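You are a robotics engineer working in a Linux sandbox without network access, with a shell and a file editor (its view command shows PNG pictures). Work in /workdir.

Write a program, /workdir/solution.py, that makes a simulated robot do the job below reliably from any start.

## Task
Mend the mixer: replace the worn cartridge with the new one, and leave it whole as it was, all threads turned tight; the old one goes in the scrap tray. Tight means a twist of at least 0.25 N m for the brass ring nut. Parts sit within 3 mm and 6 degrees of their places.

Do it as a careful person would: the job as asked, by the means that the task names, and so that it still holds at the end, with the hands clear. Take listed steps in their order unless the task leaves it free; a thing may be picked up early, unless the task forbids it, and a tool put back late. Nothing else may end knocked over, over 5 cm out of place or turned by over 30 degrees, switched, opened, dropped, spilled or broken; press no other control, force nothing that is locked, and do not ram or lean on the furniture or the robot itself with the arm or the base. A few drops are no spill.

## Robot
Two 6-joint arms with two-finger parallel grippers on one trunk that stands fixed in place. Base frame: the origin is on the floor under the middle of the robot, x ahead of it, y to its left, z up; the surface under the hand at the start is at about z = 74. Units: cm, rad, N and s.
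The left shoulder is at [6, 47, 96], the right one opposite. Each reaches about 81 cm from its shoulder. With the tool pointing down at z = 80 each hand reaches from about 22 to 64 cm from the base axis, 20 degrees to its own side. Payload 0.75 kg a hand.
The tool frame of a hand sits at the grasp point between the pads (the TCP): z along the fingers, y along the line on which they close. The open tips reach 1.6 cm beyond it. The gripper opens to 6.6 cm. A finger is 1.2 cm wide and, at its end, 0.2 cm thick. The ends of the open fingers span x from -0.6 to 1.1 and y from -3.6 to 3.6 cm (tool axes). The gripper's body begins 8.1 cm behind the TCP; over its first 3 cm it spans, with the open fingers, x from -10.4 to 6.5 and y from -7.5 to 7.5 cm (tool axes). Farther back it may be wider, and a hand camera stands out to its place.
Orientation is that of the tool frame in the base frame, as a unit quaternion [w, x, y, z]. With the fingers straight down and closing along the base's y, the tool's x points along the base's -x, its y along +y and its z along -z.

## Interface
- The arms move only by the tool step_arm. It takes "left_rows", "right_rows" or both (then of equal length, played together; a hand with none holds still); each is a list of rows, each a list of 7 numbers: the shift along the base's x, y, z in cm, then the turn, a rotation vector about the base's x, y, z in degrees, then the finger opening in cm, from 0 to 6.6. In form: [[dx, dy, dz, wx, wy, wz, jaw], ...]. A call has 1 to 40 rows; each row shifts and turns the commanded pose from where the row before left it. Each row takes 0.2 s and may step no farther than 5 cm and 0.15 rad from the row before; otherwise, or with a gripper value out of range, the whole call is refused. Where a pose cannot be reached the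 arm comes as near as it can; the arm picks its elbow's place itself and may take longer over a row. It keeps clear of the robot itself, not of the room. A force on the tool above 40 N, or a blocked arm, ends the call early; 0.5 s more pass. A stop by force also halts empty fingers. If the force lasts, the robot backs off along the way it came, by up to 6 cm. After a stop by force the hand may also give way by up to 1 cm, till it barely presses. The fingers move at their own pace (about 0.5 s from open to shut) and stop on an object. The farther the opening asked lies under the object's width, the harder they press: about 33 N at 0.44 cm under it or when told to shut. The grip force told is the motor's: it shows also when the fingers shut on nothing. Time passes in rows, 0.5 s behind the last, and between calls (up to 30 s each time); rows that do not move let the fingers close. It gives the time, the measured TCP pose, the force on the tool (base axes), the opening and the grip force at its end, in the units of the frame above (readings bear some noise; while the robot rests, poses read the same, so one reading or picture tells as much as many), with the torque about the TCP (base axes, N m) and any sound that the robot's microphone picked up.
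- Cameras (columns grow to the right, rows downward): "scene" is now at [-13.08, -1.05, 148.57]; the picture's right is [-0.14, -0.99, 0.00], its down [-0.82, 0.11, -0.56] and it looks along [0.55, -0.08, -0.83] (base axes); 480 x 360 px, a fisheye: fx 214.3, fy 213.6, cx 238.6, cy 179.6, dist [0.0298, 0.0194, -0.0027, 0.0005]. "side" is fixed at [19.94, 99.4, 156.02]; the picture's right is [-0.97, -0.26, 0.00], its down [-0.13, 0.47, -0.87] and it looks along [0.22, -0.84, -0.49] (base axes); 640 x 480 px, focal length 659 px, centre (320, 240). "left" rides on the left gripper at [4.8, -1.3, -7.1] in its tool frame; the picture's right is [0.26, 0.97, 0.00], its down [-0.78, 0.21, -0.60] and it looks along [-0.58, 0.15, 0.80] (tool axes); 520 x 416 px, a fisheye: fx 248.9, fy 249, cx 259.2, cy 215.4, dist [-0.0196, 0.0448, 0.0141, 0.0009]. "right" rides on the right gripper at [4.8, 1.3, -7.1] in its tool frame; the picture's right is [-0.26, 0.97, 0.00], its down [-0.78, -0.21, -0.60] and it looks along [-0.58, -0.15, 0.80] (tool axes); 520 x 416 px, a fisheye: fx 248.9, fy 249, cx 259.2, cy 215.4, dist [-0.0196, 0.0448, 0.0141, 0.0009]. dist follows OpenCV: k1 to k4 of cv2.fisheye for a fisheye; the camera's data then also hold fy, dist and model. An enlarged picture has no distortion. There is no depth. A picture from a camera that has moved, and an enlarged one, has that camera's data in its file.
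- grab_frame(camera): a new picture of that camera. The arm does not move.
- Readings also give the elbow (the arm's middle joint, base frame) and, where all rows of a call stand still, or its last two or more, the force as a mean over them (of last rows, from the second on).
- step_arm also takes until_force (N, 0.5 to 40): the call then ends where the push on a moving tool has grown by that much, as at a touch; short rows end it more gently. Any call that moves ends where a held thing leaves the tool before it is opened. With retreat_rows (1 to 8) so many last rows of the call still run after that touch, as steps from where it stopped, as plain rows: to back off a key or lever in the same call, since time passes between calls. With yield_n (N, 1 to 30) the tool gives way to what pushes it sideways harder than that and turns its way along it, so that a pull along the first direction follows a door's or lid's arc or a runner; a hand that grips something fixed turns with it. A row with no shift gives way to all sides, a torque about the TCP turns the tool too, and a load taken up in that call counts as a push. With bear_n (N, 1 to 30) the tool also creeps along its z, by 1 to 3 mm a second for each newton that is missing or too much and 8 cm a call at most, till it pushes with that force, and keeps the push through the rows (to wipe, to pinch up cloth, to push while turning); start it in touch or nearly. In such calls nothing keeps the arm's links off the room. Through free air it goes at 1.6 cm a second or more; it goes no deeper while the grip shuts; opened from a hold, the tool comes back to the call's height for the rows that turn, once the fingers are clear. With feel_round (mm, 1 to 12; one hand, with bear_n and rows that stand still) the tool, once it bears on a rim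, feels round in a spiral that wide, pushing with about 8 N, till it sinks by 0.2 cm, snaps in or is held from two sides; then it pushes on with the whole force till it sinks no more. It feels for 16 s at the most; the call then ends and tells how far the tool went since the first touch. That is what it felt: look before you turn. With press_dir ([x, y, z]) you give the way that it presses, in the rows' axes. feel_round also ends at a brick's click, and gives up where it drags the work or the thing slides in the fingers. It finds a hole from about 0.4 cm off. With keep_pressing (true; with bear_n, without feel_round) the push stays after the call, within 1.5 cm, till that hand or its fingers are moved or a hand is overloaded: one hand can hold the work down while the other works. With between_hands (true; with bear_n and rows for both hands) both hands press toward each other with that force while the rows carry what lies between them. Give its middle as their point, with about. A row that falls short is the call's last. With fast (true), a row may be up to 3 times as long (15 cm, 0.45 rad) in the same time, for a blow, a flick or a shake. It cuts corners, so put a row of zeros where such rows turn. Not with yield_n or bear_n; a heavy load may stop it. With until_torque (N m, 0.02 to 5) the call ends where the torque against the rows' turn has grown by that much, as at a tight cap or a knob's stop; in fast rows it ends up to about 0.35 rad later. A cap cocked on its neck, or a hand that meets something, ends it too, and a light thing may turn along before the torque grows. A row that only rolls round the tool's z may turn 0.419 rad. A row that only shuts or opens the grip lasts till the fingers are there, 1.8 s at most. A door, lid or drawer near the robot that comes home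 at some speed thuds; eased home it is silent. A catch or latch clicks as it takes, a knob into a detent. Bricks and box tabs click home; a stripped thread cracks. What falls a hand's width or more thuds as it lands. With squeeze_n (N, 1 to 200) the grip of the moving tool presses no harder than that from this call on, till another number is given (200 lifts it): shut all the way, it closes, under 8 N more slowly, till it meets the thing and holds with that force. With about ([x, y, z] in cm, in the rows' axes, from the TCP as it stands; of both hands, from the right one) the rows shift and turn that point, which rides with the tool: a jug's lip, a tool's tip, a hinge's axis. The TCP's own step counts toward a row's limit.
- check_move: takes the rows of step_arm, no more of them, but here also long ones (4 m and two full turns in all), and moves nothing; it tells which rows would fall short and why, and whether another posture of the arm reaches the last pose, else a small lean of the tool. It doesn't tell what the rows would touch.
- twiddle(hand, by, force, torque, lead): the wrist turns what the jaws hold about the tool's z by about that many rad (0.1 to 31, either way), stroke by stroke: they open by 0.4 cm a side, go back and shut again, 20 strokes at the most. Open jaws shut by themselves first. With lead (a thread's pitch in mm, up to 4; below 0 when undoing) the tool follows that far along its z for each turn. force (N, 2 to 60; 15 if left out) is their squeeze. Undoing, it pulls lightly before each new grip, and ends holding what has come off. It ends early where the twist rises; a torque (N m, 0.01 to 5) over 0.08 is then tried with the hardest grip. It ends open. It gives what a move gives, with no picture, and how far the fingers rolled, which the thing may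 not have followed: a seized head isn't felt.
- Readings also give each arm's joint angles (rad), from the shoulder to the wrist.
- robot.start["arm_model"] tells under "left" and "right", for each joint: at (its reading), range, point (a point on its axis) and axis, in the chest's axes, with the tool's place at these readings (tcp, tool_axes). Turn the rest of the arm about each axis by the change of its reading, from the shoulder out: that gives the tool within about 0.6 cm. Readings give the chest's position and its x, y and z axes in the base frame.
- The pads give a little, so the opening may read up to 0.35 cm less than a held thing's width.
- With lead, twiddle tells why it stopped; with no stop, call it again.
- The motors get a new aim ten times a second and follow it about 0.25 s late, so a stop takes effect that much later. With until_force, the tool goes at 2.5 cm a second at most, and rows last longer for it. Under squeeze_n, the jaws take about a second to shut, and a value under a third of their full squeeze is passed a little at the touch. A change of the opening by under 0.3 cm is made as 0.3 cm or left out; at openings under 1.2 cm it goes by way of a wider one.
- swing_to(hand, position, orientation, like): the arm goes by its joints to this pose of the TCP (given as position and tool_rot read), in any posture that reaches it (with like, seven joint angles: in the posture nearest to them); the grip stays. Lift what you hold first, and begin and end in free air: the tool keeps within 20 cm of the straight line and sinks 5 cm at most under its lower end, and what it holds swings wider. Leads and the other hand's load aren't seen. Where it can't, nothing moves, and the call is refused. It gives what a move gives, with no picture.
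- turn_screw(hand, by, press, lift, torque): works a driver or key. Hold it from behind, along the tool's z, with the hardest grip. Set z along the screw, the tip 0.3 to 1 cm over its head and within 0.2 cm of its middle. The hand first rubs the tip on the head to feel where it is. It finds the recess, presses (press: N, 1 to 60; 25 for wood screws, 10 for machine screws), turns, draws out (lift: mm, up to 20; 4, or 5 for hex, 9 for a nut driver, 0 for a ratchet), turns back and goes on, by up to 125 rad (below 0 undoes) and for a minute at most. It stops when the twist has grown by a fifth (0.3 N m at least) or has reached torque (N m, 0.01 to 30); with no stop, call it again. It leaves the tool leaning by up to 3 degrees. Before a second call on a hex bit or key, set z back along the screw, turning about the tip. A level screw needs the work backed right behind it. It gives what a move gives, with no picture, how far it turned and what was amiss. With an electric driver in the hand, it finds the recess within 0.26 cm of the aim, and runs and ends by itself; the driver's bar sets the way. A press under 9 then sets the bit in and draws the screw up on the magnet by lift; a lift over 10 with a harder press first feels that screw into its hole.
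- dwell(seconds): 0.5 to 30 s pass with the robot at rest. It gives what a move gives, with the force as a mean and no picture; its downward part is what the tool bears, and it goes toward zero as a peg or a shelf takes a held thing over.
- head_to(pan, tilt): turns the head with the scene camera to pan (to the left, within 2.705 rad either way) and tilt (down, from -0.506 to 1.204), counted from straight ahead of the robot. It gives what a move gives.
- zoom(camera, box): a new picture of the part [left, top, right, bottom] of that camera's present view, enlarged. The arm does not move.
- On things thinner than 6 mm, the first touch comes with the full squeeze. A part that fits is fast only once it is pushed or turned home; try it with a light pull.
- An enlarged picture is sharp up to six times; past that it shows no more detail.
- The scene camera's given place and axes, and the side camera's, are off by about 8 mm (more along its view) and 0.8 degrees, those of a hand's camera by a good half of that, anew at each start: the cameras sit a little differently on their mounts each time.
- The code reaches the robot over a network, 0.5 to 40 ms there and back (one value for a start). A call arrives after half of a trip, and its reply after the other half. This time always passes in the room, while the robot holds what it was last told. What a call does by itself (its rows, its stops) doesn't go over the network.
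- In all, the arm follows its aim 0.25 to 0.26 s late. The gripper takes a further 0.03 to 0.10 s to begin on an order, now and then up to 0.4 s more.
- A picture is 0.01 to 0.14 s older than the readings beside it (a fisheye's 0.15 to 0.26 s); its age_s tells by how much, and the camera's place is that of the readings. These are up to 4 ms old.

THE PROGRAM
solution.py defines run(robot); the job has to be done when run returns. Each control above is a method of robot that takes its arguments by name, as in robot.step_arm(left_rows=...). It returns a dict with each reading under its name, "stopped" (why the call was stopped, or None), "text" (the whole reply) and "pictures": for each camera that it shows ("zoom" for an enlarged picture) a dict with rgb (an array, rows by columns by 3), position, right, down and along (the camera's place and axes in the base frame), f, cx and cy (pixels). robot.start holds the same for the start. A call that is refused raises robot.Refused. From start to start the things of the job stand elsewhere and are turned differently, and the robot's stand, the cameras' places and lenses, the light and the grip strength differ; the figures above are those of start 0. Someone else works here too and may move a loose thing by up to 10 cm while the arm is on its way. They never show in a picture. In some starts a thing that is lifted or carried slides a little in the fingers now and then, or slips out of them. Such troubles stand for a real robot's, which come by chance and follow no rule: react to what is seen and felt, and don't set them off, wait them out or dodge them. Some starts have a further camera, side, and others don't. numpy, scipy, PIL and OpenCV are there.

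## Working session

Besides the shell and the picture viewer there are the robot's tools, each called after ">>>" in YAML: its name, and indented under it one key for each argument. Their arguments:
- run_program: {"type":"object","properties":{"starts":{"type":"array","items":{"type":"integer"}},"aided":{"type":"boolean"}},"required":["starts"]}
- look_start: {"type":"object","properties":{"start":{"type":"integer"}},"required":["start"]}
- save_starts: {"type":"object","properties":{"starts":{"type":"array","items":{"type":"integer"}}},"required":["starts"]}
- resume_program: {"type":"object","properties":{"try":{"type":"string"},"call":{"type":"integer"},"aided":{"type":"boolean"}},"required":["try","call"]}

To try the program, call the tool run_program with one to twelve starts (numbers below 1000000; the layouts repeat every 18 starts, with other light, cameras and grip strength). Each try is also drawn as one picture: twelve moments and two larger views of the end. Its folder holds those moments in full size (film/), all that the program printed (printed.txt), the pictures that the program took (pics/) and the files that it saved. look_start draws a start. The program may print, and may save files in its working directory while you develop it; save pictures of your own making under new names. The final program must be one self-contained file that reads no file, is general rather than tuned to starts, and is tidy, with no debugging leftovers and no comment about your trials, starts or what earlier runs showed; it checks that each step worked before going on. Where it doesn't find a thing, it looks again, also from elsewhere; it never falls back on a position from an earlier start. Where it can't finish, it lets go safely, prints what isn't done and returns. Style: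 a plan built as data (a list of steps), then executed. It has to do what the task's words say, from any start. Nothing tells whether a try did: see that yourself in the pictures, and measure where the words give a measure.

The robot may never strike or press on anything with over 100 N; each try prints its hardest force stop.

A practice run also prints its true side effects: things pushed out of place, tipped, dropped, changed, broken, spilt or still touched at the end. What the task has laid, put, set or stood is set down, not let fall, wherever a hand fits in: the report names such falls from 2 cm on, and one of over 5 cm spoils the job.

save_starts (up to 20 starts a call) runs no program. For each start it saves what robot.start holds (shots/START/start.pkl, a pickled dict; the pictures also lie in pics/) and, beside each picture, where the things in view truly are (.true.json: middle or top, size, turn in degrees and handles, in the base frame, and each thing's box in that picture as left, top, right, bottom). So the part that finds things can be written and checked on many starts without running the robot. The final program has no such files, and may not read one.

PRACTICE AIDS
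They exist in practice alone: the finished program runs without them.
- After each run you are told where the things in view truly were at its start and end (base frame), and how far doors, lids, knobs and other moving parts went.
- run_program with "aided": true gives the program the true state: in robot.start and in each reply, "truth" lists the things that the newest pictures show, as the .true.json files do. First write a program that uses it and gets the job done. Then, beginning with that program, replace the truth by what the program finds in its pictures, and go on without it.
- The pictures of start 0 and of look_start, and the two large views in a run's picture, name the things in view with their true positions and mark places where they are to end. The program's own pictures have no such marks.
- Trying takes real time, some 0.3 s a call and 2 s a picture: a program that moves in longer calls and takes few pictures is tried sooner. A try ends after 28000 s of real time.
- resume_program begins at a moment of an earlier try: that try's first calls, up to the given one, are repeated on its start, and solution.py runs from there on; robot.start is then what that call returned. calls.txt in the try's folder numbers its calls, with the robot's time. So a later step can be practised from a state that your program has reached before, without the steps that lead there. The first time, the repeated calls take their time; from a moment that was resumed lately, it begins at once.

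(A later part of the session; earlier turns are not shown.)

```bash
cd /workdir && cat src/d_arm.py src/e_bench.py
```

```text
# ---------------------------------------------------------------- the arms

JOINTS = [0, 1, 3, 4, 5, 6]
PLAY = np.radians([0.4, 1.9, 0.6, 0.4, 0.6, 0.4])      # each joint's dead band from friction
OPEN = 6.6
PAD = 0.25                                             # the pads' middle, along the tool's x


class Arm:
    """One arm, moved by the true pose of its tool.

    The joints' zero errors, the base's error and the camera's seat are learnt from pictures (a Kalman filter).
    """

    def __init__(self, robot, name):
        start, self.robot, self.name = robot.start, robot, name
        model, chest = start["arm_model"][name], np.array(start["chest position"])
        chest = frame(squared_up(start["chest axes"]), chest)
        self.zero, self.limits = np.array(model["at"])[JOINTS], np.array(model["range"])[JOINTS]
        self.points = apply(chest, np.array(model["point"])[JOINTS])
        self.axes = unit(np.array(model["axis"])[JOINTS]) @ chest[:3, :3].T
        self.tool = chest @ frame(squared_up(model["tool_axes"]), model["tcp"])
        self.note(start)
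        self.seat = inv(self.read) @ View(start["pictures"][name]).told
        self.aim, self.slack, self.jaw, self.stirred = self.read, PLAY / 2, OPEN, False
        self.held, self.hold, self.strain, self.wide = None, None, 0.0, None
        self.side = np.sign(self.points[0, 1])
        self.parking = upright((27, 44 * self.side, 106)) @ DOWN
        self.anchor, self.errors, self.learnt_at = np.eye(4), np.zeros(18), self.joints
        self.cov = np.diag(np.r_[np.radians([2.5, 2, 2.5, 5, 3.5, 4]) ** 2,
                                 np.diag(spread((1.2, 1.2, 0.5), (0.2, 0.2, 2.0))), np.diag(spread(0.55, 0.35))])

    # -- kinematics

    def forward(self, joints):
        pose, points, axes = np.eye(4), [], []
        for angle, point, axis in zip(joints - self.zero, self.points, self.axes):
            points.append(apply(pose, point))
            axes.append(pose[:3, :3] @ axis)
            rot = turn(axis * angle)
            pose = pose @ frame(rot, point - rot @ point)
        pose, axes = pose @ self.tool, np.array(axes)
        return pose, np.r_[np.cross(axes, pose[:3, 3] - np.array(points)).T, axes.T]

    def inverse(self, goal, joints):
        """Joint angles for a pose, near the given ones; None if there are none."""
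        for _ in range(60):
            pose, rates = self.forward(joints)
            miss = np.r_[goal[:3, 3] - pose[:3, 3], turn_of(goal[:3, :3] @ pose[:3, :3].T)]
            if abs(miss).max() < 1e-5:
                return joints
            step = np.linalg.lstsq(rates, miss, rcond=1e-7)[0]
            joints = joints + step * min(1.0, 0.35 / abs(step).max())
            joints[2] = max(joints[2], 0.05)
        return None

    def base(self, errors):
        return self.anchor @ twist(errors[6:12]) @ inv(self.anchor)

    def true_pose(self, joints, errors=None):
        errors = self.errors if errors is None else errors
        return self.base(errors) @ self.forward(joints + errors[:6])[0]

    def joints_for(self, pose, near=None):
        joints = self.inverse(inv(self.base(self.errors)) @ pose, (self.joints if near is None else near) + self.errors[:6])
        return None if joints is None else joints - self.errors[:6]

    def wrist(self, poses):
        """Where the wrist is from the shoulder, for poses of the tool."""
        wrist = inv(self.tool) @ np.r_[self.points[4], 1]
        return (inv(self.base(self.errors)) @ poses @ wrist)[..., :3] - self.points[1]

    def spare(self, poses):
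        """How many cm farther the arm could reach, with the elbow still bent and the shoulder off its stop."""
        wrist, (upper, fore) = self.wrist(poses), np.diff(self.points[[1, 2, 4]], axis=0)
        stretched = self.wrist(self.base(self.errors) @ self.forward(np.radians([0, 0, 26, 0, 0, 0]))[0])
        slope = np.arcsin(unit(upper)[2]) + self.zero[1] - self.limits[1, 1] + np.radians(4)
        out, up = norm(wrist[..., :2], axis=-1) - norm(upper) * np.cos(slope), wrist[..., 2] - norm(upper) * np.sin(slope)
        return np.minimum(norm(stretched) - norm(wrist, axis=-1), np.where(up < 0, norm(fore) - np.hypot(out, up), 9))

    def bearing(self, poses):
        wrist = self.wrist(poses)
        return np.degrees(np.arctan2(wrist[..., 1], wrist[..., 0]))

    def askew(self, poses):
        """The hand's turn about the vertical, from the middle of the wrist's range."""
        return wrap(heading(poses @ DOWN) - self.bearing(poses))

    def facing(self, at, askew=0.0, tilt=0.0):
        """The tool at a point, tilted away from the shoulder and then turned."""
        return upright(at, self.bearing(upright(at) @ DOWN) + askew) @ pitch(-tilt) @ DOWN

    def within_reach(self, pose):
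        for _ in range(80):
            if self.spare(pose) > 0:
                break
            pose = shift(*-0.5 * unit(self.wrist(pose)[:2])) @ pose
        return pose

    def eye(self, errors=None):
        """The camera's pose in the tool's axes."""
        return self.seat @ twist((self.errors if errors is None else errors)[12:])

    @property
    def pose(self):
        return self.true_pose(self.joints)

    def note(self, reply):
        self.reply = reply
        w, x, y, z = reply[self.name + "_tool_rot"]
        self.read = frame(Rotation.from_quat([x, y, z, w]).as_matrix(), reply[self.name + "_position"])
        self.joints = self.joints_at(self.read, np.array(reply[self.name + "_joint angles"])[JOINTS])
        self.gap, self.grip_force = reply[self.name + "_finger_gap"], reply[self.name + "_gripper_force"]
        self.force = np.array(reply[self.name + "_ft_force"])
        self.torque = np.array(reply[self.name + "_wrist_torque"])

    def joints_at(self, read, rough):
        joints = self.inverse(read, rough)
        return rough if joints is None or abs(joints - rough).max() > 0.03 else joints

    # -- learning from pictures

    def rates(self, pose_of):
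        """How a pose that depends on the errors moves with them, as a twist in its own axes."""
        back = inv(pose_of(self.errors))
        return np.array([untwist(back @ pose_of(self.errors + step)) for step in 1e-5 * np.eye(18)]).T * 1e5

    def learn(self, pose_of, found, loose=spread(0.015, 0.06)):
        """Take in a fit of something whose pose in the camera's axes is pose_of(errors), give or take loose."""
        noise, before = inv(found.info + inv(spread(30.0, 200.0))) + loose, self.errors
        for _ in range(3):
            rates = self.rates(pose_of)
            gain = self.cov @ rates.T @ inv(rates @ self.cov @ rates.T + noise)
            miss = untwist(inv(pose_of(self.errors)) @ found.pose) + rates @ (self.errors - before)
            self.errors = before + gain @ miss
        kept = np.eye(18) - gain @ rates
        self.cov = kept @ self.cov @ kept.T + gain @ noise @ gain.T

    def rest(self):
        for _ in range(4):
            before = self.read
            self.note(self.robot.dwell(seconds=0.6))
            if norm((self.read - before)[:3, 3]) < 0.035:
                break
        self.stirred = False

    def look(self):
        """A picture from the hand, once that is at rest."""
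        if self.stirred:
            self.rest()
        self.wide = self.placed(View(self.robot.grab_frame(camera=self.name)["pictures"][self.name]))
        moved = abs(self.wide.joints - self.learnt_at)[:5].sum()
        self.cov[:6, :6] += np.diag(np.radians([0.1, 0.2, 0.25, 0.3, 0.3, 0.3]) ** 2) * (0.03 + min(moved, 1.0))
        self.learnt_at = self.wide.joints
        return self.wide

    def enlarge(self, points):
        view = View(self.robot.zoom(camera=self.name, box=self.wide.box(points, 80))["pictures"]["zoom"])
        return self.placed(view, inv(self.wide.told) @ view.told, self.wide.joints)

    def placed(self, view, swivel=np.eye(4), joints=None):
        """The view with its true pose, and with the fingers left out."""
        view.joints = self.joints_at(view.told @ inv(self.seat), self.joints) if joints is None else joints
        view.swivel, view.hidden = swivel, view.rim
        view.pose = self.camera(view, self.errors)
        for hull in finger_hulls(self.gap):
            view.hide(apply(inv(self.eye() @ swivel), hull), 3)
        return view

    def camera(self, view, errors):
        return self.true_pose(view.joints, errors) @ self.eye(errors) @ view.swivel

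    def learn_seat(self, view):
        """Learn from the fingers how the camera sits on the hand."""
        def pose_of(errors):
            return inv(self.eye(errors))
        rates, view.hidden = self.rates(pose_of), view.rim
        found = fit(view, pose_of(self.errors), rates @ self.cov @ rates.T + spread(0.02, 0.05), finger_shape(self.gap))
        if found.share > 0.55:
            self.learn(pose_of, found)
        self.placed(view)
        return found.share > 0.55

    def doubt(self, view, pose):
        """The covariance of a known pose as the camera sees it."""
        rates = self.rates(lambda errors: inv(self.camera(view, errors)) @ pose)
        return 2 * rates @ self.cov @ rates.T

    def learn_place(self, view, mixer, shape, dots=None):
        """Learn from the mixer where the hand is; dots are the pixels of the lever's dots."""
        guess, cov = inv(view.pose) @ mixer, self.doubt(view, mixer) + spread(0.04, 0.15)
        if dots is not None:
            guess, cov = pinned(view, guess, cov, DOTS + UP * LEVER.home, dots, 1.0)
        found = fit(view, guess, cov, shape)
        good = found.score > 25 and found.share > 0.35
        if good:
            self.learn(lambda errors: inv(self.camera(view, errors)) @ mixer, found)
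            view.pose = self.camera(view, self.errors)
        return good

    def learn_level(self, view, found):
        """Learn from a thing that stands on the table how high the hand is and how it leans."""
        pose = stood(view, found.pose)
        self.learn(lambda errors: inv(self.camera(view, errors)) @ pose, found, spread((20, 20, 0.1), (0.6, 0.6, 90)))
        view.pose = self.camera(view, self.errors)

    def measure_hold(self, view):
        """See where the held part sits in the fingers."""
        part, play = self.held, spread((0.25, 0.25, 0.25), (3, 3, 5 if self.held.period else 0.1))
        self.placed(view)
        rough = fit(view, inv(self.eye()) @ self.hold, carry(play, shift(z=part.grip)), part.shape)
        close, found = closer(self, view, part, rough)
        if found.share < 0.3:
            raise Trouble("the %s is not seen in the hand as it should be" % part.name)
        self.hold = self.eye() @ close.swivel @ found.pose

    # -- moving

    def play(self, rows, **options):
        """One step_arm call; the aim and the slack in the joints are kept track of."""
        before, aim = self.joints, self.aim
        rows = [[float(v) for v in row] for row in rows]
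        reply = self.robot.step_arm(**{self.name + "_rows": rows}, **options)
        self.note(reply)
        self.jaw, self.stirred = rows[-1][6], True
        halted = reply["stopped"] or "out of reach" in reply["text"]
        if halted:
            self.aim, self.slack, self.strain = self.read, PLAY / 2, 0.0
        if self.held and self.gap < self.held.width - 0.7:
            part, self.held = self.held, None
            raise Lost(part)
        if halted and options:
            return reply
        if halted:
            raise Trouble("the %s arm was stopped: %s" % (self.name, reply["stopped"] or "out of reach"))
        for row in rows:
            self.aim = frame(turn(np.radians(row[3:6])) @ self.aim[:3, :3], self.aim[:3, 3] + row[:3])
        old, new = self.inverse(aim, before), self.inverse(self.aim, self.joints)
        if old is not None and new is not None:
            self.slack = np.clip(self.slack + new - old - (self.joints - before), 0, PLAY)
        return reply

    def rows_to(self, aims, pace, jaw=None, last=None):
        rows, last = [], self.aim if last is None else last
        for aim in aims:
            step, swing = aim[:3, 3] - last[:3, 3], np.degrees(turn_of(aim[:3, :3] @ last[:3, :3].T))
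            count = int(max(norm(step) / pace, norm(swing) / 8.4)) + 1
            rows += [[*step / count, *swing / count, self.jaw if jaw is None else jaw]] * count
            last = aim
        return rows

    def aim_for(self, joints, way):
        """The aim that brings the joints to these angles, coming the given way."""
        lag = self.inverse(self.aim, self.joints)
        lag = np.zeros(6) if lag is None else lag - self.joints
        wanted = np.where(way > 0, PLAY, 0)
        return self.forward(joints + lag + (wanted - self.slack) * np.clip(abs(way) / 0.0015 - 0.4, 0, 0.9))[0]

    def joints_along(self, poses):
        path = [self.joints]
        for pose in poses:
            path.append(self.joints_for(pose, path[-1]))
            if path[-1] is None:
                raise Trouble("a pose is out of the %s arm's reach" % self.name)
        return path

    def go(self, *poses, pace=2.5, jaw=None):
        """Move through true poses, along straight lines."""
        path = self.joints_along(between([self.pose, *poses], 0.9 * max(pace, 2.5)))
        rows = self.rows_to([self.aim_for(b, b - a) for a, b in zip(path, path[1:])], pace, jaw)
        self.strain = 0.0
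        for first in range(0, len(rows), 40):
            self.play(rows[first:first + 40])

    def settle(self, pose, tip=0.0, within=0.04, tries=7):
        """Bring the tool finely down to a true pose; tip is how far along the tool the point lies that counts.

        The joints stick and slip at a crawl, so the same brisk way down is repeated with a better aim.
        """
        _, goal, top = self.joints_along([pose, shift(z=2.6) @ pose])
        way = np.copysign(np.maximum(abs(goal - top), 1.6 * PLAY), goal - top)
        self.go(self.true_pose(goal - way))
        aim = self.inverse(self.aim_for(goal, way), goal)
        for done in range(tries):
            top, end = self.forward(aim - way - np.copysign(PLAY, way))[0], self.forward(aim)[0]
            self.play(self.rows_to([top], 1.5) + [[0] * 6 + [self.jaw]] + self.rows_to([end], 0.9, last=top))
            if self.is_at(pose, tip, within):
                return
            aim = aim + (goal - self.joints) * (0.9 if done < 2 else 0.6)

    def is_at(self, pose, tip, within):
        miss = (self.pose - pose) @ [0, 0, tip, 1]
        return norm(miss[:2]) < within and abs(miss[2]) < 0.25 and apart(self.pose, pose)[1] < 0.4 + 8 * within

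    def lower(self, cm):
        """Go straight on down; what the tool falls short of that is kept as strain."""
        before, aim, count = self.pose, self.inverse(self.aim, self.joints), int(abs(cm) / 0.6) + 1
        now, *path = self.joints_along(shift(z=-cm * k / count) @ before for k in range(1, count + 1))
        reply = self.play(self.rows_to([self.forward(aim + joints - now)[0] for joints in path], 5))
        self.strain += cm - (before - self.pose)[2, 3]
        return reply

    def lower_to(self, pose, beyond=0.0):
        return self.lower((self.pose - pose)[2, 3] - self.strain + beyond)

    def ease(self):
        if self.strain > 0.3:
            self.lower(-self.strain)

    def roll(self, degrees, pace=20, **options):
        """Turn the downward tool about its own axis, counter-clockwise as seen from above."""
        count = int(abs(degrees) / pace) + 1
        return self.play([[0, 0, 0, *-self.aim[:3, 2] * degrees / count, self.jaw]] * count, **options)

    def grip(self, jaw):
        if jaw > 0:
            self.held = None
        self.play([[0] * 6 + [jaw]] * 2)

    def shut_on(self, part):
        self.grip(0)
        if not -0.45 < self.gap - part.width < 0.25:
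            raise Trouble("the fingers did not close on the %s" % part.name)


# ---------------------------------------------------------------- the table, and room on it

LIFT = 3.0              # the open hand waits so far over a grip
LEAFLET_LEAN = 0.5      # cm back for each cm up
TILTS = (0, 15, 28)     # a tilted hand reaches farther


def hand_boxes(jaw, part=None, hold=None):
    """Opposite corners of boxes round the hand and what it holds, in the tool's axes."""
    boxes = [((2.0, -4.5, -10.0), (7.0, 4.5, -5.2)), ((-10.4, -7.5, -20.0), (7.5, 7.5, -8.1))]
    for back, front, thick, low, high in ((-1.0, 1.4, 1.1, -0.5, 1.6), (-2.0, 2.4, 2.4, -3.0, -0.5), (-3.5, 3.2, 3.2, -8.1, -3.0)):
        boxes += [((back, y, low), (front, y + thick, high)) for y in (jaw / 2, -jaw / 2 - thick)]
    for points in part.skin(0.1) if part else []:
        boxes.append((apply(hold, points).min(0), apply(hold, points).max(0)))
    return np.array(boxes)


def opening(part):
    return min(part.width + 2.1, OPEN)


def grip_on(part, tilt=0.0, pad=PAD):
    """The tool's pose in the axes of the part that it takes."""
    return shift(z=part.grip) @ pitch(-tilt) @ DOWN @ shift(x=-pad)


def poses_at(spots, yaws):
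    """Upright poses, by spot and yaw."""
    poses = np.tile([spin(yaw) for yaw in yaws], (len(spots), 1, 1, 1))
    poses[..., :3, 3] = np.array(spots)[:, None]
    return poses


class Bench:
    """Where the things are, and where a hand fits in."""

    def __init__(self, mixer, borders, leaflet):
        self.mixer, self.borders, self.leaflet = mixer, borders, leaflet
        self.seated = {part: part.home for part in (WORN, NUT, DOME, LEVER)}
        self.places = {}

    def pose(self, part):
        return self.mixer @ shift(z=self.seated[part]) if part in self.seated else self.places[part]

    def forget(self, part):
        self.seated.pop(part, None)
        self.places.pop(part, None)

    def inland(self, spots):
        """How far points lie from the table's edges."""
        return np.min([-apply(inv(border), spots)[..., 0] for border in self.borders], axis=0)

    def obstacles(self, but=None):
        things = [(part, self.pose(part)) for part in (*self.seated, *self.places) if part is not but]
        return np.vstack([apply(pose, np.vstack(part.skin(0.1))) for part, pose in [(MIXER, self.mixer), *things]])

    def room(self, tools, boxes, but=None, table=False):
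        """For poses of the tool, the least distance from boxes that ride with it to anything else."""
        points, least = self.obstacles(but), []
        corners = np.array([[x, y, z, 1] for box in boxes for x in box[:, 0] for y in box[:, 1] for z in box[:, 2]])
        planes = [np.r_[UP, -TABLE] if table else [0, 0, 0, 9]]
        if self.leaflet is not None:
            planes.append(unit(np.array([-1, 0, LEAFLET_LEAN, 0])) @ inv(self.leaflet))
        for tool in tools:
            local = (points - tool[:3, 3]) @ tool[:3, :3]
            local = local[((local > corners.min(0)[:3] - 4) & (local < corners.max(0)[:3] + 4)).all(1)]
            outside = np.maximum(np.maximum(boxes[:, :1] - local, local - boxes[:, 1:]), 0)
            least.append(min(np.sqrt((outside ** 2).sum(-1).min(initial=16)), (planes @ tool @ corners.T).min()))
        return np.array(least)

    def merits(self, arm, tools, boxes, but, margin=0.0):
        """How well poses of the tool suit an arm; minus infinity where they don't, or not by a margin in cm."""
        askew, merit = abs(arm.askew(tools)), np.full(tools.shape[:-2], -np.inf)
        spare = np.minimum(arm.spare(tools), arm.spare(shift(z=LIFT + 2.6) @ tools))
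        usable = (spare > margin) & (askew < np.where(tools[..., 2, 2] > -0.985, 35, 125))
        room = self.room(tools[usable], boxes, but)
        merit[usable] = np.where(room > 0.5 + margin, 1.5 * np.minimum(room, 2.3), -np.inf)
        return merit + 0.4 * np.minimum(spare, 2.5) - 0.006 * askew

    def best_grip(self, arm, part, tilts, pad=PAD):
        """The best pose of the tool to take a part in, and its tilt; None if there is none."""
        pose = self.pose(part)
        yaws = heading(pose) + np.array([0, 180]) if part is LEVER else np.arange(0, 360, 15)
        boxes, options = hand_boxes(opening(part))[:2 if part in self.seated else None], []
        for tilt in tilts:
            tools = poses_at([pose[:3, 3]], yaws)[0] @ grip_on(part, tilt, pad)
            there = [distance < 9 and angle < 6 for distance, angle in (apart(arm.pose, tool) for tool in tools)]
            merit = self.merits(arm, tools, boxes, part) - 0.05 * tilt + np.array(there)
            options.append((merit.max(), tools[merit.argmax()], tilt))
        merit, *best = max(options, key=lambda option: option[0])
        return best if merit > -np.inf else None

    def setting_merits(self, arm, part, grip, spots, pull=0.0):
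        """The best pose to set a part down in at each spot, and its merit; pull draws it to the arm's own side."""
        poses = poses_at(spots, np.arange(0, 360, 15))
        merit = self.merits(arm, poses @ grip, hand_boxes(opening(part), part, inv(grip)), part, 0.4)
        merit += pull * arm.side * (poses @ np.r_[part.skin()[-1].mean(0), 1])[..., 1]
        return poses[np.arange(len(spots)), merit.argmax(1)], merit.max(1)

    def best_spot(self, arm, part, grip, taker=None, tilts=(0,)):
        """A free pose on the table for a part held with a grip, where the taker can get it; None if there is none."""
        steps = np.arange(-28, 28.1, 1.2)
        spots = self.mixer[:3, 3] + [[x, y, 0] for x in steps for y in steps if 10 < np.hypot(x, y) < 28]
        inland = self.inland(spots)
        free = norm(spots[:, None, :2] - self.obstacles(part)[:, :2], axis=-1).min(1)
        merit = 0.8 * np.minimum(inland, 5.5) + 0.5 * np.minimum(free, 5.5)
        keep = (inland > 3.5) & (free > 3.5)
        poses, own = self.setting_merits(arm, part, grip, spots[keep], 0.0 if taker else 0.13)
        merit = merit[keep] + own
        if taker:
            merit += np.max([self.setting_merits(taker, part, grip_on(part, tilt), spots[keep])[1] - 0.05 * tilt
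                             for tilt in tilts], axis=0)
        return poses[merit.argmax()] if np.isfinite(merit).any() else None

    def tray_spot(self, arm, grip):
        """A pose in the tray for the worn cartridge, held with a grip; None if there is none."""
        offsets = np.array([[x, y, TRAY_FLOOR] for x in (-2, -1, 0, 1, 2) for y in (-1.2, 0, 1.2)])
        tray = self.places.pop(TRAY)
        poses, merit = self.setting_merits(arm, WORN, grip, apply(tray, offsets))
        self.places[TRAY] = tray
        merit = merit - 0.4 * norm(offsets[:, :2], axis=1)
        return poses[merit.argmax()] if np.isfinite(merit).any() else None

    def route(self, arm, goal, jaw):
        """Poses to go through to a goal, no higher than it takes to keep clear."""
        start, boxes = arm.pose, hand_boxes(arm.gap if arm.held else jaw, arm.held, arm.hold)
        swing = arm.askew(goal) + arm.bearing(goal) - arm.askew(start) - arm.bearing(start)
        ends, options = self.room([start, goal], boxes, table=True).min(), []
        for height in np.arange(max(start[2, 3], goal[2, 3]) - 6, 112, 2.0):
            a, b = (pose if pose[2, 3] > height else arm.within_reach(shift(z=height - pose[2, 3]) @ pose)
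                    for pose in (start, goal))
            stops = [a, arm.within_reach(frame((spin(swing / 2) @ start)[:3, :3], (a + b)[:3, 3] / 2)), b, goal]
            room = self.room(between([start, *stops], 1.5), boxes, table=True)
            if room.min() >= min(0.8, ends - 0.2):
                options.append(((np.maximum(3.5 - room, 0) ** 2).sum() + 0.2 * height, stops))
                if room.min() > 3.5:
                    break
        if not options:
            raise Trouble("the %s arm finds no free way" % arm.name)
        return min(options, key=lambda option: option[0])[1]
```

```bash
cd /workdir && cat src/f_job.py; cat dev/aid.py; cat dev/off.py
```

```text
# ---------------------------------------------------------------- the job

STROKE = 120            # the wrist turns the nut from so many degrees on one side to as many on the other
TIGHT = 0.55            # N m as read; the reading holds some friction
AREAS = [((47, -20), 26), ((47, 0), 26), ((47, 20), 26)]      # middles and half widths of what lies within reach


class Job:
    def __init__(self, robot):
        self.robot, self.arms = robot, [Arm(robot, name) for name in ("right", "left")]
        self.head = self.bench = self.main = None

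    # -- getting about

    def park(self, arm):
        if apart(arm.pose, arm.parking)[0] > 5:
            arm.go(*(self.bench.route(arm, arm.parking, arm.jaw) if self.bench else [arm.parking]), pace=2.5 if arm.held else 4)

    def travel(self, arm, goal, jaw=OPEN):
        for other in self.arms:
            if other is not arm:
                self.park(other)
        arm.go(*self.bench.route(arm, goal, jaw), pace=2.0 if arm.held else 3.0, jaw=None if arm.held else jaw)

    def rise(self, arm, cm, pace=1.0):
        arm.go(arm.within_reach(shift(z=cm) @ arm.pose), pace=pace)

    def let_go(self, arm, jaw=OPEN):
        arm.ease()
        arm.grip(jaw)
        self.rise(arm, LIFT + 1)

    # -- looking

    def survey(self):
        """Find the mixer and the table's edges."""
        for arm in self.arms:
            self.park(arm)
        self.head = Head(self.robot)
        mixer = self.find_mixer()
        at, view = mixer[:3, 3], self.head.look(np.array([46, 0, TABLE]), 42)
        front = nearest_border(view, at, 180, 4, (-35, 35), -LIGHT / 0.2)
        if front is None:
            raise Trouble("the table's edge is not seen")
        sides = [nearest_border(view, at, way, 4, (-15, 15), -LIGHT / 0.2) for way in (-90, 90)]
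        leaflet = nearest_border(view, at + [-3, 25, 0], 0, 24, (-25, 25), BLUE / 0.09)
        self.bench = Bench(mixer, [edge for edge in (front, *sides, leaflet) if edge is not None], leaflet)
        self.arms.sort(key=lambda arm: norm(arm.points[1] - at))
        self.main = self.arms[0]

    def find_mixer(self):
        shape = mixer_shape({part: part.home for part in (WORN, NUT, DOME, LEVER)})
        for middle, half in AREAS:
            view = self.head.look(np.array([*middle, TABLE + 8]), half)
            for lever in lever_guesses(view, np.array([*middle, TABLE + LEVER.home]), half):
                guess, cov = inv(view.pose) @ lever @ shift(z=-LEVER.home), spread((2, 2, 0.8), (0.8, 0.8, 8))
                dots = view.project(apply(lever, DOTS))
                found = fit(view, *pinned(view, guess, cov, DOTS + UP * LEVER.home, dots, 1.0), shape)
                if found.share > 0.45:
                    return stood(view, found.pose)
        raise Trouble("the mixer is not seen")

    def calibrate(self):
        """Let each hand learn its true place from a few views of the mixer."""
        mixer, shape = self.bench.mixer, mixer_shape(self.bench.seated)
        for arm in self.arms[::-1]:
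            arm.anchor, good = mixer, 0
            tilt, turns = (0, (0, 55, -55, 25, -25, 90)) if arm is self.main else (25, (0, 25, -25, 10, -10, 35))
            for askew in turns:
                self.travel(arm, arm.within_reach(arm.facing(apply(mixer, (0, 0, 24 if good else 27)), askew, tilt)))
                view = arm.look()
                if arm.learn_seat(view):
                    levers = [] if good else lever_guesses(view, apply(mixer, UP * LEVER.home), 10)
                    options = [view.project(apply(lever, DOTS)) for lever in levers] + [None]
                    good += any(arm.learn_place(view, mixer, shape, dots) for dots in options)
                if good == 3:
                    break
            else:
                raise Trouble("the %s hand's camera does not see the mixer" % arm.name)

    def sight_mixer(self, arm, doubtful=None):
        view = arm.look()
        if arm.held:
            view.hide_part(arm.held, arm.pose @ arm.hold)
        if not arm.learn_place(view, self.bench.mixer, mixer_shape(self.bench.seated, doubtful)):
            raise Trouble("the mixer does not look as it should")
        return view

    def sight(self, camera, part, middle=None, half=14):
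        """Look for a part on the table, round middle or its last place. True if it is found."""
        last = self.bench.places.get(part)
        middle, hand = last[:3, 3] if middle is None else middle, camera is not self.head
        view = camera.look() if hand else camera.look(middle, half)
        for thing in (MIXER, *self.bench.seated):
            view.hide_part(thing, self.bench.mixer if thing is MIXER else self.bench.pose(thing))
        if hand and camera.held:
            view.hide_part(camera.held, camera.pose @ camera.hold)
        options = [guess for guess in guesses(view, part, middle, half) if self.bench.inland(guess[:3, 3]) > -1][:4]
        if last is not None:
            options.sort(key=lambda guess: apart(guess, last)[0])
            options.insert(sum(apart(guess, last)[0] < 2.5 for guess in options), last)
        cov = spread((0.7, 0.7, 0.4), (1.5, 1.5, 15 if part.period else 0.1))
        for guess in options:
            rough = max((fit(view, inv(view.pose) @ guess @ spin(yaw), cov, part.shape) for yaw in part.yaws),
                        key=lambda one: one.score)
            if rough.share < 0.25 or rough.score < 10:
                continue
            close, found = closer(camera, view, part, rough)
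            if found.share < 0.3:
                continue
            if hand and part is NEW:
                found = lugs_sorted_out(close, found)
            if hand and part is not TRAY:
                camera.learn_level(close, found)
            self.bench.places[part] = stood(close, found.pose)
            return True
        return False

    def search(self, part):
        """Look for a part all over the table: with the head, then with the hands."""
        self.bench.forget(part)
        for arm in self.arms:
            self.park(arm)
        if any(self.sight(self.head, part, np.array([*middle, TABLE]), half) for middle, half in AREAS):
            return
        for arm in self.arms:
            for far, side in ((35, 0), (50, 0), (50, -12), (35, 14)):
                at = np.array([far, side * arm.side, TABLE])
                self.travel(arm, arm.within_reach(arm.facing(at + 26 * UP)))
                if self.sight(arm, part, at, 22):
                    return
        raise Trouble("the %s is not seen" % part.name)

    def locate(self, part):
        if part not in self.bench.places and part not in self.bench.seated:
            self.search(part)

    # -- taking and setting down

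    def reach_for(self, arm, part, tilts=(0,), pad=PAD):
        """Bring the open fingers round a part, in the mixer or on the table."""
        seen = False
        for _ in range(7):
            grip = self.bench.best_grip(arm, part, tilts, pad)
            if grip is None:
                raise Trouble("the %s hand cannot get at the %s" % (arm.name, part.name))
            ready = shift(z=LIFT) @ grip[0]
            if seen and arm.is_at(ready, 0, 0.15):
                return arm.lower_to(grip[0])
            distance, angle = apart(arm.pose, ready)
            if seen and distance < 5 and angle < 10:
                arm.settle(ready, within=0.08)
            else:
                jaw = OPEN if part in self.bench.seated else opening(part)
                self.travel(arm, arm.within_reach(shift(z=2.6) @ ready), jaw)
            seen = self.sight_mixer(arm) if part in self.bench.seated else self.sight(arm, part)
            if not seen:
                self.search(part)
        raise Trouble("the hand does not come to rest over the %s" % part.name)

    def take(self, arm, part, tilts=(0,)):
        self.reach_for(arm, part, tilts)
        arm.shut_on(part)
        arm.held, arm.hold = part, inv(arm.pose) @ self.bench.pose(part)

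    def pick_up(self, arm, part, tilts=(0,)):
        self.take(arm, part, tilts)
        self.bench.forget(part)
        self.rise(arm, 3.5)
        arm.measure_hold(arm.look())

    def clear_of_mixer(self, part):
        """The pose of a part that hangs clear over the mixer's axis."""
        top = max(apply(self.bench.mixer, MIXER.skin()[1])[:, 2].max() - TABLE,
                  *(z + thing.skin()[-1][:, 2].max() for thing, z in self.bench.seated.items() if thing is not part), 0)
        return self.bench.mixer @ shift(z=top + 2)

    def take_out(self, part):
        """Draw a part straight up out of the mixer."""
        arm = self.main
        if part is NUT:
            self.unscrew()
        self.take(arm, part)
        self.bench.forget(part)
        self.rise(arm, (self.clear_of_mixer(part) - arm.pose @ arm.hold)[2, 3], pace=0.5)
        arm.measure_hold(arm.look())

    def set_down(self, arm, pose):
        """Stand the held part in a pose on the table or in the tray."""
        part = arm.held
        self.travel(arm, shift(z=3.2) @ pose @ inv(arm.hold))
        arm.measure_hold(arm.look())
        tool = pose @ inv(arm.hold)
        arm.settle(shift(z=0.8) @ tool, tip=part.grip, within=0.25, tries=3)
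        arm.lower_to(tool, 0.1)
        while arm.strain < 0.25 and (tool - arm.pose)[2, 3] < 0.6:
            arm.lower(0.25)
        self.bench.places[part] = upright([*(arm.pose @ arm.hold)[:2, 3], TABLE], heading(pose))
        self.let_go(arm, opening(part))

    def set_aside(self, arm, taker=None, tilts=(0,)):
        part = arm.held
        pose = self.bench.best_spot(arm, part, inv(arm.hold), taker, tilts)
        if pose is None:
            raise Trouble("there is no room on the table for the %s" % part.name)
        self.set_down(arm, pose)
        if not self.sight(arm, part):
            self.search(part)

    def fetch(self, taker, part, tilts):
        """Get a part into the taker's hand, by way of the table if the taker cannot have it as it is."""
        for arm in self.arms:
            if arm.held is part:
                self.set_aside(arm, taker, tilts)
        self.locate(part)
        if self.bench.best_grip(taker, part, tilts) is None:
            for tilt, arm in ((tilt, arm) for tilt in TILTS for arm in self.arms):
                if (self.bench.best_grip(arm, part, [tilt]) is not None
                        and self.bench.best_spot(arm, part, grip_on(part, tilt), taker, tilts) is not None):
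                    self.pick_up(arm, part, [tilt])
                    self.set_aside(arm, taker, tilts)
                    break
        self.pick_up(taker, part, tilts)

    # -- the nut

    def unscrew(self):
        arm = self.main
        self.reach_for(arm, NUT, pad=0)
        for _ in range(5):
            arm.roll(-STROKE - arm.askew(arm.pose))
            arm.shut_on(NUT)
            arm.roll(2 * STROKE)
            arm.grip(6.0)
        arm.roll(-STROKE)
        self.bench.seated[NUT] = NUT.home + THREAD
        self.let_go(arm)

    def screw_home(self):
        arm, turned = self.main, 0.0
        self.reach_for(arm, NUT, pad=0)
        for stroke in range(8):
            arm.roll(STROKE - arm.askew(arm.pose))
            arm.shut_on(NUT)
            if stroke < 2:
                arm.lower(0.3)
            stopped = arm.roll(-2 * STROKE, 10, until_torque=0.3)["stopped"]
            turned += STROKE - arm.askew(arm.pose)
            if stopped and self.tighten():
                self.bench.seated[NUT] = NUT.home
                arm.grip(6.0)
                return arm.roll(-arm.askew(arm.pose))
            arm.grip(6.0)
        raise Trouble("the ring nut does not come tight")

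    def tighten(self):
        arm = self.main
        for _ in range(20):
            arm.roll(-1.5)
            if arm.torque[2] > TIGHT:
                return True
        return False

    # -- fitting

    def enter(self, part):
        """Lead the held part onto the mixer till it has passed where they meet. Gives the tool's pose for home."""
        arm = self.main
        yaws = np.arange(0, 360, part.period or 10)
        yaw = min(yaws, key=lambda yaw: abs(arm.askew(self.bench.mixer @ spin(yaw) @ inv(arm.hold))))
        self.travel(arm, arm.within_reach(self.clear_of_mixer(part) @ spin(yaw) @ inv(arm.hold)))
        for _ in range(10):
            arm.measure_hold(self.sight_mixer(arm))
            home = self.bench.mixer @ shift(z=part.home) @ spin(yaw) @ inv(arm.hold)
            ready = shift(z=part.meets + 0.45) @ home
            if not arm.is_at(ready, part.grip, 0.07):
                arm.settle(ready, tip=part.grip)
                continue
            arm.lower_to(shift(z=part.meets) @ home, 0.7)
            if (arm.pose - home)[2, 3] < part.meets - 0.3:
                return home
            arm.ease()
            self.rise(arm, 1.5)
        raise Trouble("the %s does not go onto the mixer" % part.name)

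    def push_in(self, home):
        """Lower the cartridge to its seat, feeling for the notches if the lugs miss them."""
        arm = self.main
        arm.lower_to(home, 0.3)
        for degrees in (3, -6, 9, -12, 6):
            if (arm.pose - home)[2, 3] < 0.22:
                return
            arm.roll(degrees, 1.5)
        if (arm.pose - home)[2, 3] > 0.22:
            raise Trouble("the cartridge's lugs do not go into the notches")

    def snap_on(self, home):
        arm = self.main
        reply = arm.lower_to(home, 0.3)
        while "snap" not in reply["text"]:
            if arm.force[2] > 34 or arm.strain > 3.5 or (home - arm.pose)[2, 3] > 0.6:
                raise Trouble("the %s does not snap home" % arm.held.name)
            reply = arm.lower(0.4)

    def check_seat(self, part):
        arm, home = self.main, self.bench.mixer @ shift(z=part.home)
        view = self.sight_mixer(arm, part)
        rough = fit(view, inv(view.pose) @ home, spread((0.06, 0.06, 0.3), (1, 1, 4 if part.period else 0.1)), part.shape)
        close, found = closer(arm, view, part, rough)
        off = inv(home) @ close.pose @ found.pose
        if found.share < 0.3 or norm(off[:3, 3]) > 0.25 or abs(heading(off)) > 5:
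            raise Trouble("the %s does not sit in its place" % part.name)

    # -- the plan's steps

    def take_off(self, part):
        if part in self.bench.seated:
            self.take_out(part)
        if self.main.held is part:
            self.set_aside(self.main)
        self.locate(part)

    def scrap(self, part):
        if part in self.bench.seated:
            self.take_out(part)
        self.locate(TRAY)
        arm = next((arm for arm in self.arms if arm.held is part), None)
        if arm is None or self.bench.tray_spot(arm, inv(arm.hold)) is None:
            able = {arm: [tilt for tilt in TILTS if self.bench.tray_spot(arm, grip_on(part, tilt)) is not None]
                    for arm in self.arms}
            arm = min(self.arms, key=lambda arm: min(able[arm], default=90))
            if not able[arm]:
                raise Trouble("no hand reaches the scrap tray")
            self.fetch(arm, part, able[arm])
        for _ in range(4):
            pose = self.bench.tray_spot(arm, inv(arm.hold))
            if pose is None:
                raise Trouble("the %s hand does not reach the scrap tray" % arm.name)
            tray = self.bench.places[TRAY]
            self.travel(arm, arm.within_reach(shift(z=6) @ pose @ inv(arm.hold)))
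            if not self.sight(arm, TRAY):
                self.search(TRAY)
            elif apart(tray, self.bench.places[TRAY])[0] < 0.7:
                return self.set_down(arm, pose)
        raise Trouble("the scrap tray does not stay in one place")

    def put_on(self, part):
        arm = self.main
        if part in self.bench.seated:
            self.take_out(part)
        if arm.held is not part:
            self.fetch(arm, part, (0,))
        home = self.enter(part)
        if part is NEW:
            self.push_in(home)
        elif part is NUT:
            arm.lower_to(shift(z=THREAD) @ home, 0.2)
        else:
            self.snap_on(home)
        self.bench.seated[part] = part.home + THREAD * (part is NUT)
        self.let_go(arm)
        if part is NUT:
            self.screw_home()
            self.let_go(arm)
        self.check_seat(part)

    def withdraw(self):
        for arm in self.arms:
            if arm.held:
                self.set_aside(arm)
            self.park(arm)

    def recover(self):
        """After a step has failed: take the hands straight up, out of whatever they are at."""
        for arm in self.arms:
            if self.bench and apart(arm.pose, arm.parking)[0] > 5:
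                arm.ease()
                if not arm.held:
                    arm.grip(OPEN)
                self.rise(arm, 5)


PLAN = [
    ("find the mixer", Job.survey),
    ("find the new cartridge", Job.locate, NEW),
    ("find the scrap tray", Job.locate, TRAY),
    ("calibrate the hands", Job.calibrate),
    ("take the lever off", Job.take_off, LEVER),
    ("take the dome cover off", Job.take_off, DOME),
    ("take the ring nut off", Job.take_off, NUT),
    ("put the worn cartridge in the scrap tray", Job.scrap, WORN),
    ("put the new cartridge in", Job.put_on, NEW),
    ("screw the ring nut on", Job.put_on, NUT),
    ("press the dome cover on", Job.put_on, DOME),
    ("press the lever on", Job.put_on, LEVER),
    ("take the hands away", Job.withdraw),
]
TRIES = 4


def attempt(job, name, step, *things):
    for _ in range(TRIES):
        try:
            step(job, *things)
            return True
        except (Trouble, job.robot.Refused) as trouble:
            print("%s: %s" % (name, trouble))
        try:
            job.recover()
        except (Trouble, job.robot.Refused) as trouble:
            print("backing off: %s" % trouble)
    return False


def run(robot):
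    job = Job(robot)
    for done, step in enumerate(PLAN):
        if not attempt(job, *step):
            attempt(job, *PLAN[-1])
            print("Not done:", "; ".join(name for name, *_ in PLAN[done:-1] or PLAN[-1:]))
            return
    print("The mixer is mended.")


import pickle, sys
from PIL import Image
np.set_printoptions(precision=2, suppress=True, linewidth=200)
LOG = open('log.txt', 'w')
def log(*a): print(*a, file=LOG, flush=True)
class Spy:
    def __init__(s, robot):
        s.r = robot; s.start = robot.start; s.Refused = robot.Refused; s.truth = {}; s.n = 0; s.take(robot.start); s.last = robot.start; s.sidepic = robot.start.get('pictures', {}).get('side')
    def take(s, r):
        for t in r.get('truth') or []:
            if 'centre' in t: s.truth[t['name']] = t
    def __getattr__(s, name):
        f = getattr(s.r, name)
        def call(**kw):
            r = f(**kw); s.n += 1; s.take(r)
            if 'clock' in r and name != 'head_to':
                s.last = r
                h = kw.get('hand') or ('left' if 'left_rows' in kw else 'right')
                std = ('clock', 'left_', 'right_', 'chest', 'head pan', 'left joints', 'right joints')
                ex = ' | '.join(l for l in r['text'].split('\n') if not l.startswith(std))
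                o = {k: v for k, v in kw.items() if not k.endswith('rows') and k != 'hand'}
                rows = np.array(kw.get(h + '_rows', [[0] * 7]))
                log(f"  #{s.n} {name[:4]} {h[0]} n{len(rows)} d{rows[:,:3].sum(0)} w{rows[:,3:6].sum(0).round(1)} {o or ''} t={r['clock']} p={r[h+'_position']} F={r[h+'_ft_force']} Tz={r[h+'_wrist_torque'][2]} gap={r[h+'_finger_gap']} gf={r[h+'_gripper_force']} {ex[:300]}")
            return r
        return call
    def tr(s, *names):
        for n, t in s.truth.items():
            if any(a in n for a in names): log('      TRUE', n, t['centre'], t['size'], 'yaw', t['yaw'], 'tilt', t['tilt'], t['foot_top_z'])
def draw(view, *fits, scale=1):
    im = view.rgb.copy(); im[view.hidden] = im[view.hidden] * 0.8 + np.array([0, 0, 40])
    im = cv2.resize(im, None, fx=scale, fy=scale, interpolation=cv2.INTER_CUBIC)
    for f in fits:
        if f.count:
            for u, g in zip(f.pixels, f.matches): cv2.circle(im, tuple(int(a) for a in np.round(((u + .5) * scale - .5) * 16)), 14, (int(255 * (1 - g)), int(255 * g), 0), -1, cv2.LINE_AA, 4)
    return im
_fit = fit
FITS = []
def fit(view, guess, cov, shape):
    f = _fit(view, guess, cov, shape); FITS.append(f); view.fits = getattr(view, 'fits', []) + [f]; return f
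def keep(view, name, **extra):
    Image.fromarray(draw(view, *getattr(view, 'fits', []))).save(name + '.png')
    d = {k: v for k, v in view.__dict__.items() if k not in ('log', 'fits')}; d.update(extra)
    pickle.dump(d, open(name + '.pkl', 'wb'))
def pstr(T):
    return f"{T[:3,3]} z{np.degrees(T[:2,2]).round(1)} yaw {heading(T):.1f}"
def side(robot, name, pt, half):
    p = robot.sidepic
    v = View(p); u = v.project(np.array(pt, float)); k = half * p['f'] / norm(np.array(pt) - p['position'])
    v = View(robot.zoom(camera='side', box=[int(u[0] - k * 4 / 3), int(u[1] - k), int(u[0] + k * 4 / 3), int(u[1] + k)])['pictures']['zoom']); keep(v, name)
def checkpoint(robot, **things):
    out = {}
    for k, v in things.items():
        out[k] = ('ARM', {a: b for a, b in v.__dict__.items() if a not in ('robot', 'reply')}) if isinstance(v, Arm) else v
    out['_truth'] = robot.truth; out['_n'] = robot.n; out['_side'] = robot.sidepic
    pickle.dump(out, open(f'ck{robot.n}.pkl', 'wb')); log('CHECKPOINT', robot.n)
def restore(robot, path):
    d = pickle.load(open(path, 'rb')); robot.truth = d.pop('_truth'); robot.n = d.pop('_n'); robot.sidepic = d.pop('_side')
    for k, v in d.items():
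        if isinstance(v, tuple) and v[0] == 'ARM':
            a = Arm.__new__(Arm); a.__dict__.update(v[1]); a.robot = robot; a.stirred = True; d[k] = a
    return d
import sys,pickle,glob,json,time
for f in sorted(glob.glob('/workdir/src/*.py')): exec(compile(open(f).read(),f,'exec'))
from PIL import Image
np.set_printoptions(precision=2,suppress=True,linewidth=200)
def load(p):
    d=pickle.load(open(p,'rb')); v=View.__new__(View); v.__dict__.update(d); v.name=p
    v.log=cv2.GaussianBlur(np.log(v.rgb.astype(np.float32)+25),(0,0),0.6); return v
SC=[f'/workdir/runs/033_start{k}' for k in range(12)]+[f'/workdir/runs/034_start{k}' for k in range(30,36)]
def sheet(ims,cols,out='/tmp/m.png'):
    h=max(i.shape[0] for i in ims); w=max(i.shape[1] for i in ims); ims=[np.pad(i,((0,h-i.shape[0]),(0,w-i.shape[1]),(0,0))) for i in ims]
    while len(ims)%cols: ims.append(0*ims[0])
    Image.fromarray(np.vstack([np.hstack(ims[i:i+cols]) for i in range(0,len(ims),cols)]).astype(np.uint8)).save(out)
def drawfit(v,f,size=400,pad=15):
    p=f.pixels; c=(p.min(0)+p.max(0))/2; h=(p.max(0)-p.min(0)).max()+2*pad; x0,y0=c-h/2; k=size/h
    im=cv2.warpAffine(v.rgb,np.array([[k,0,-x0*k],[0,k,-y0*k]]),(size,size),flags=cv2.INTER_CUBIC)
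    for u,g in zip(p,f.matches): cv2.circle(im,tuple(int(a) for a in np.round((u-[x0,y0])*k*16)),14,(int(255*(1-g)),int(255*g),0),-1,cv2.LINE_AA,4)
    return im
```

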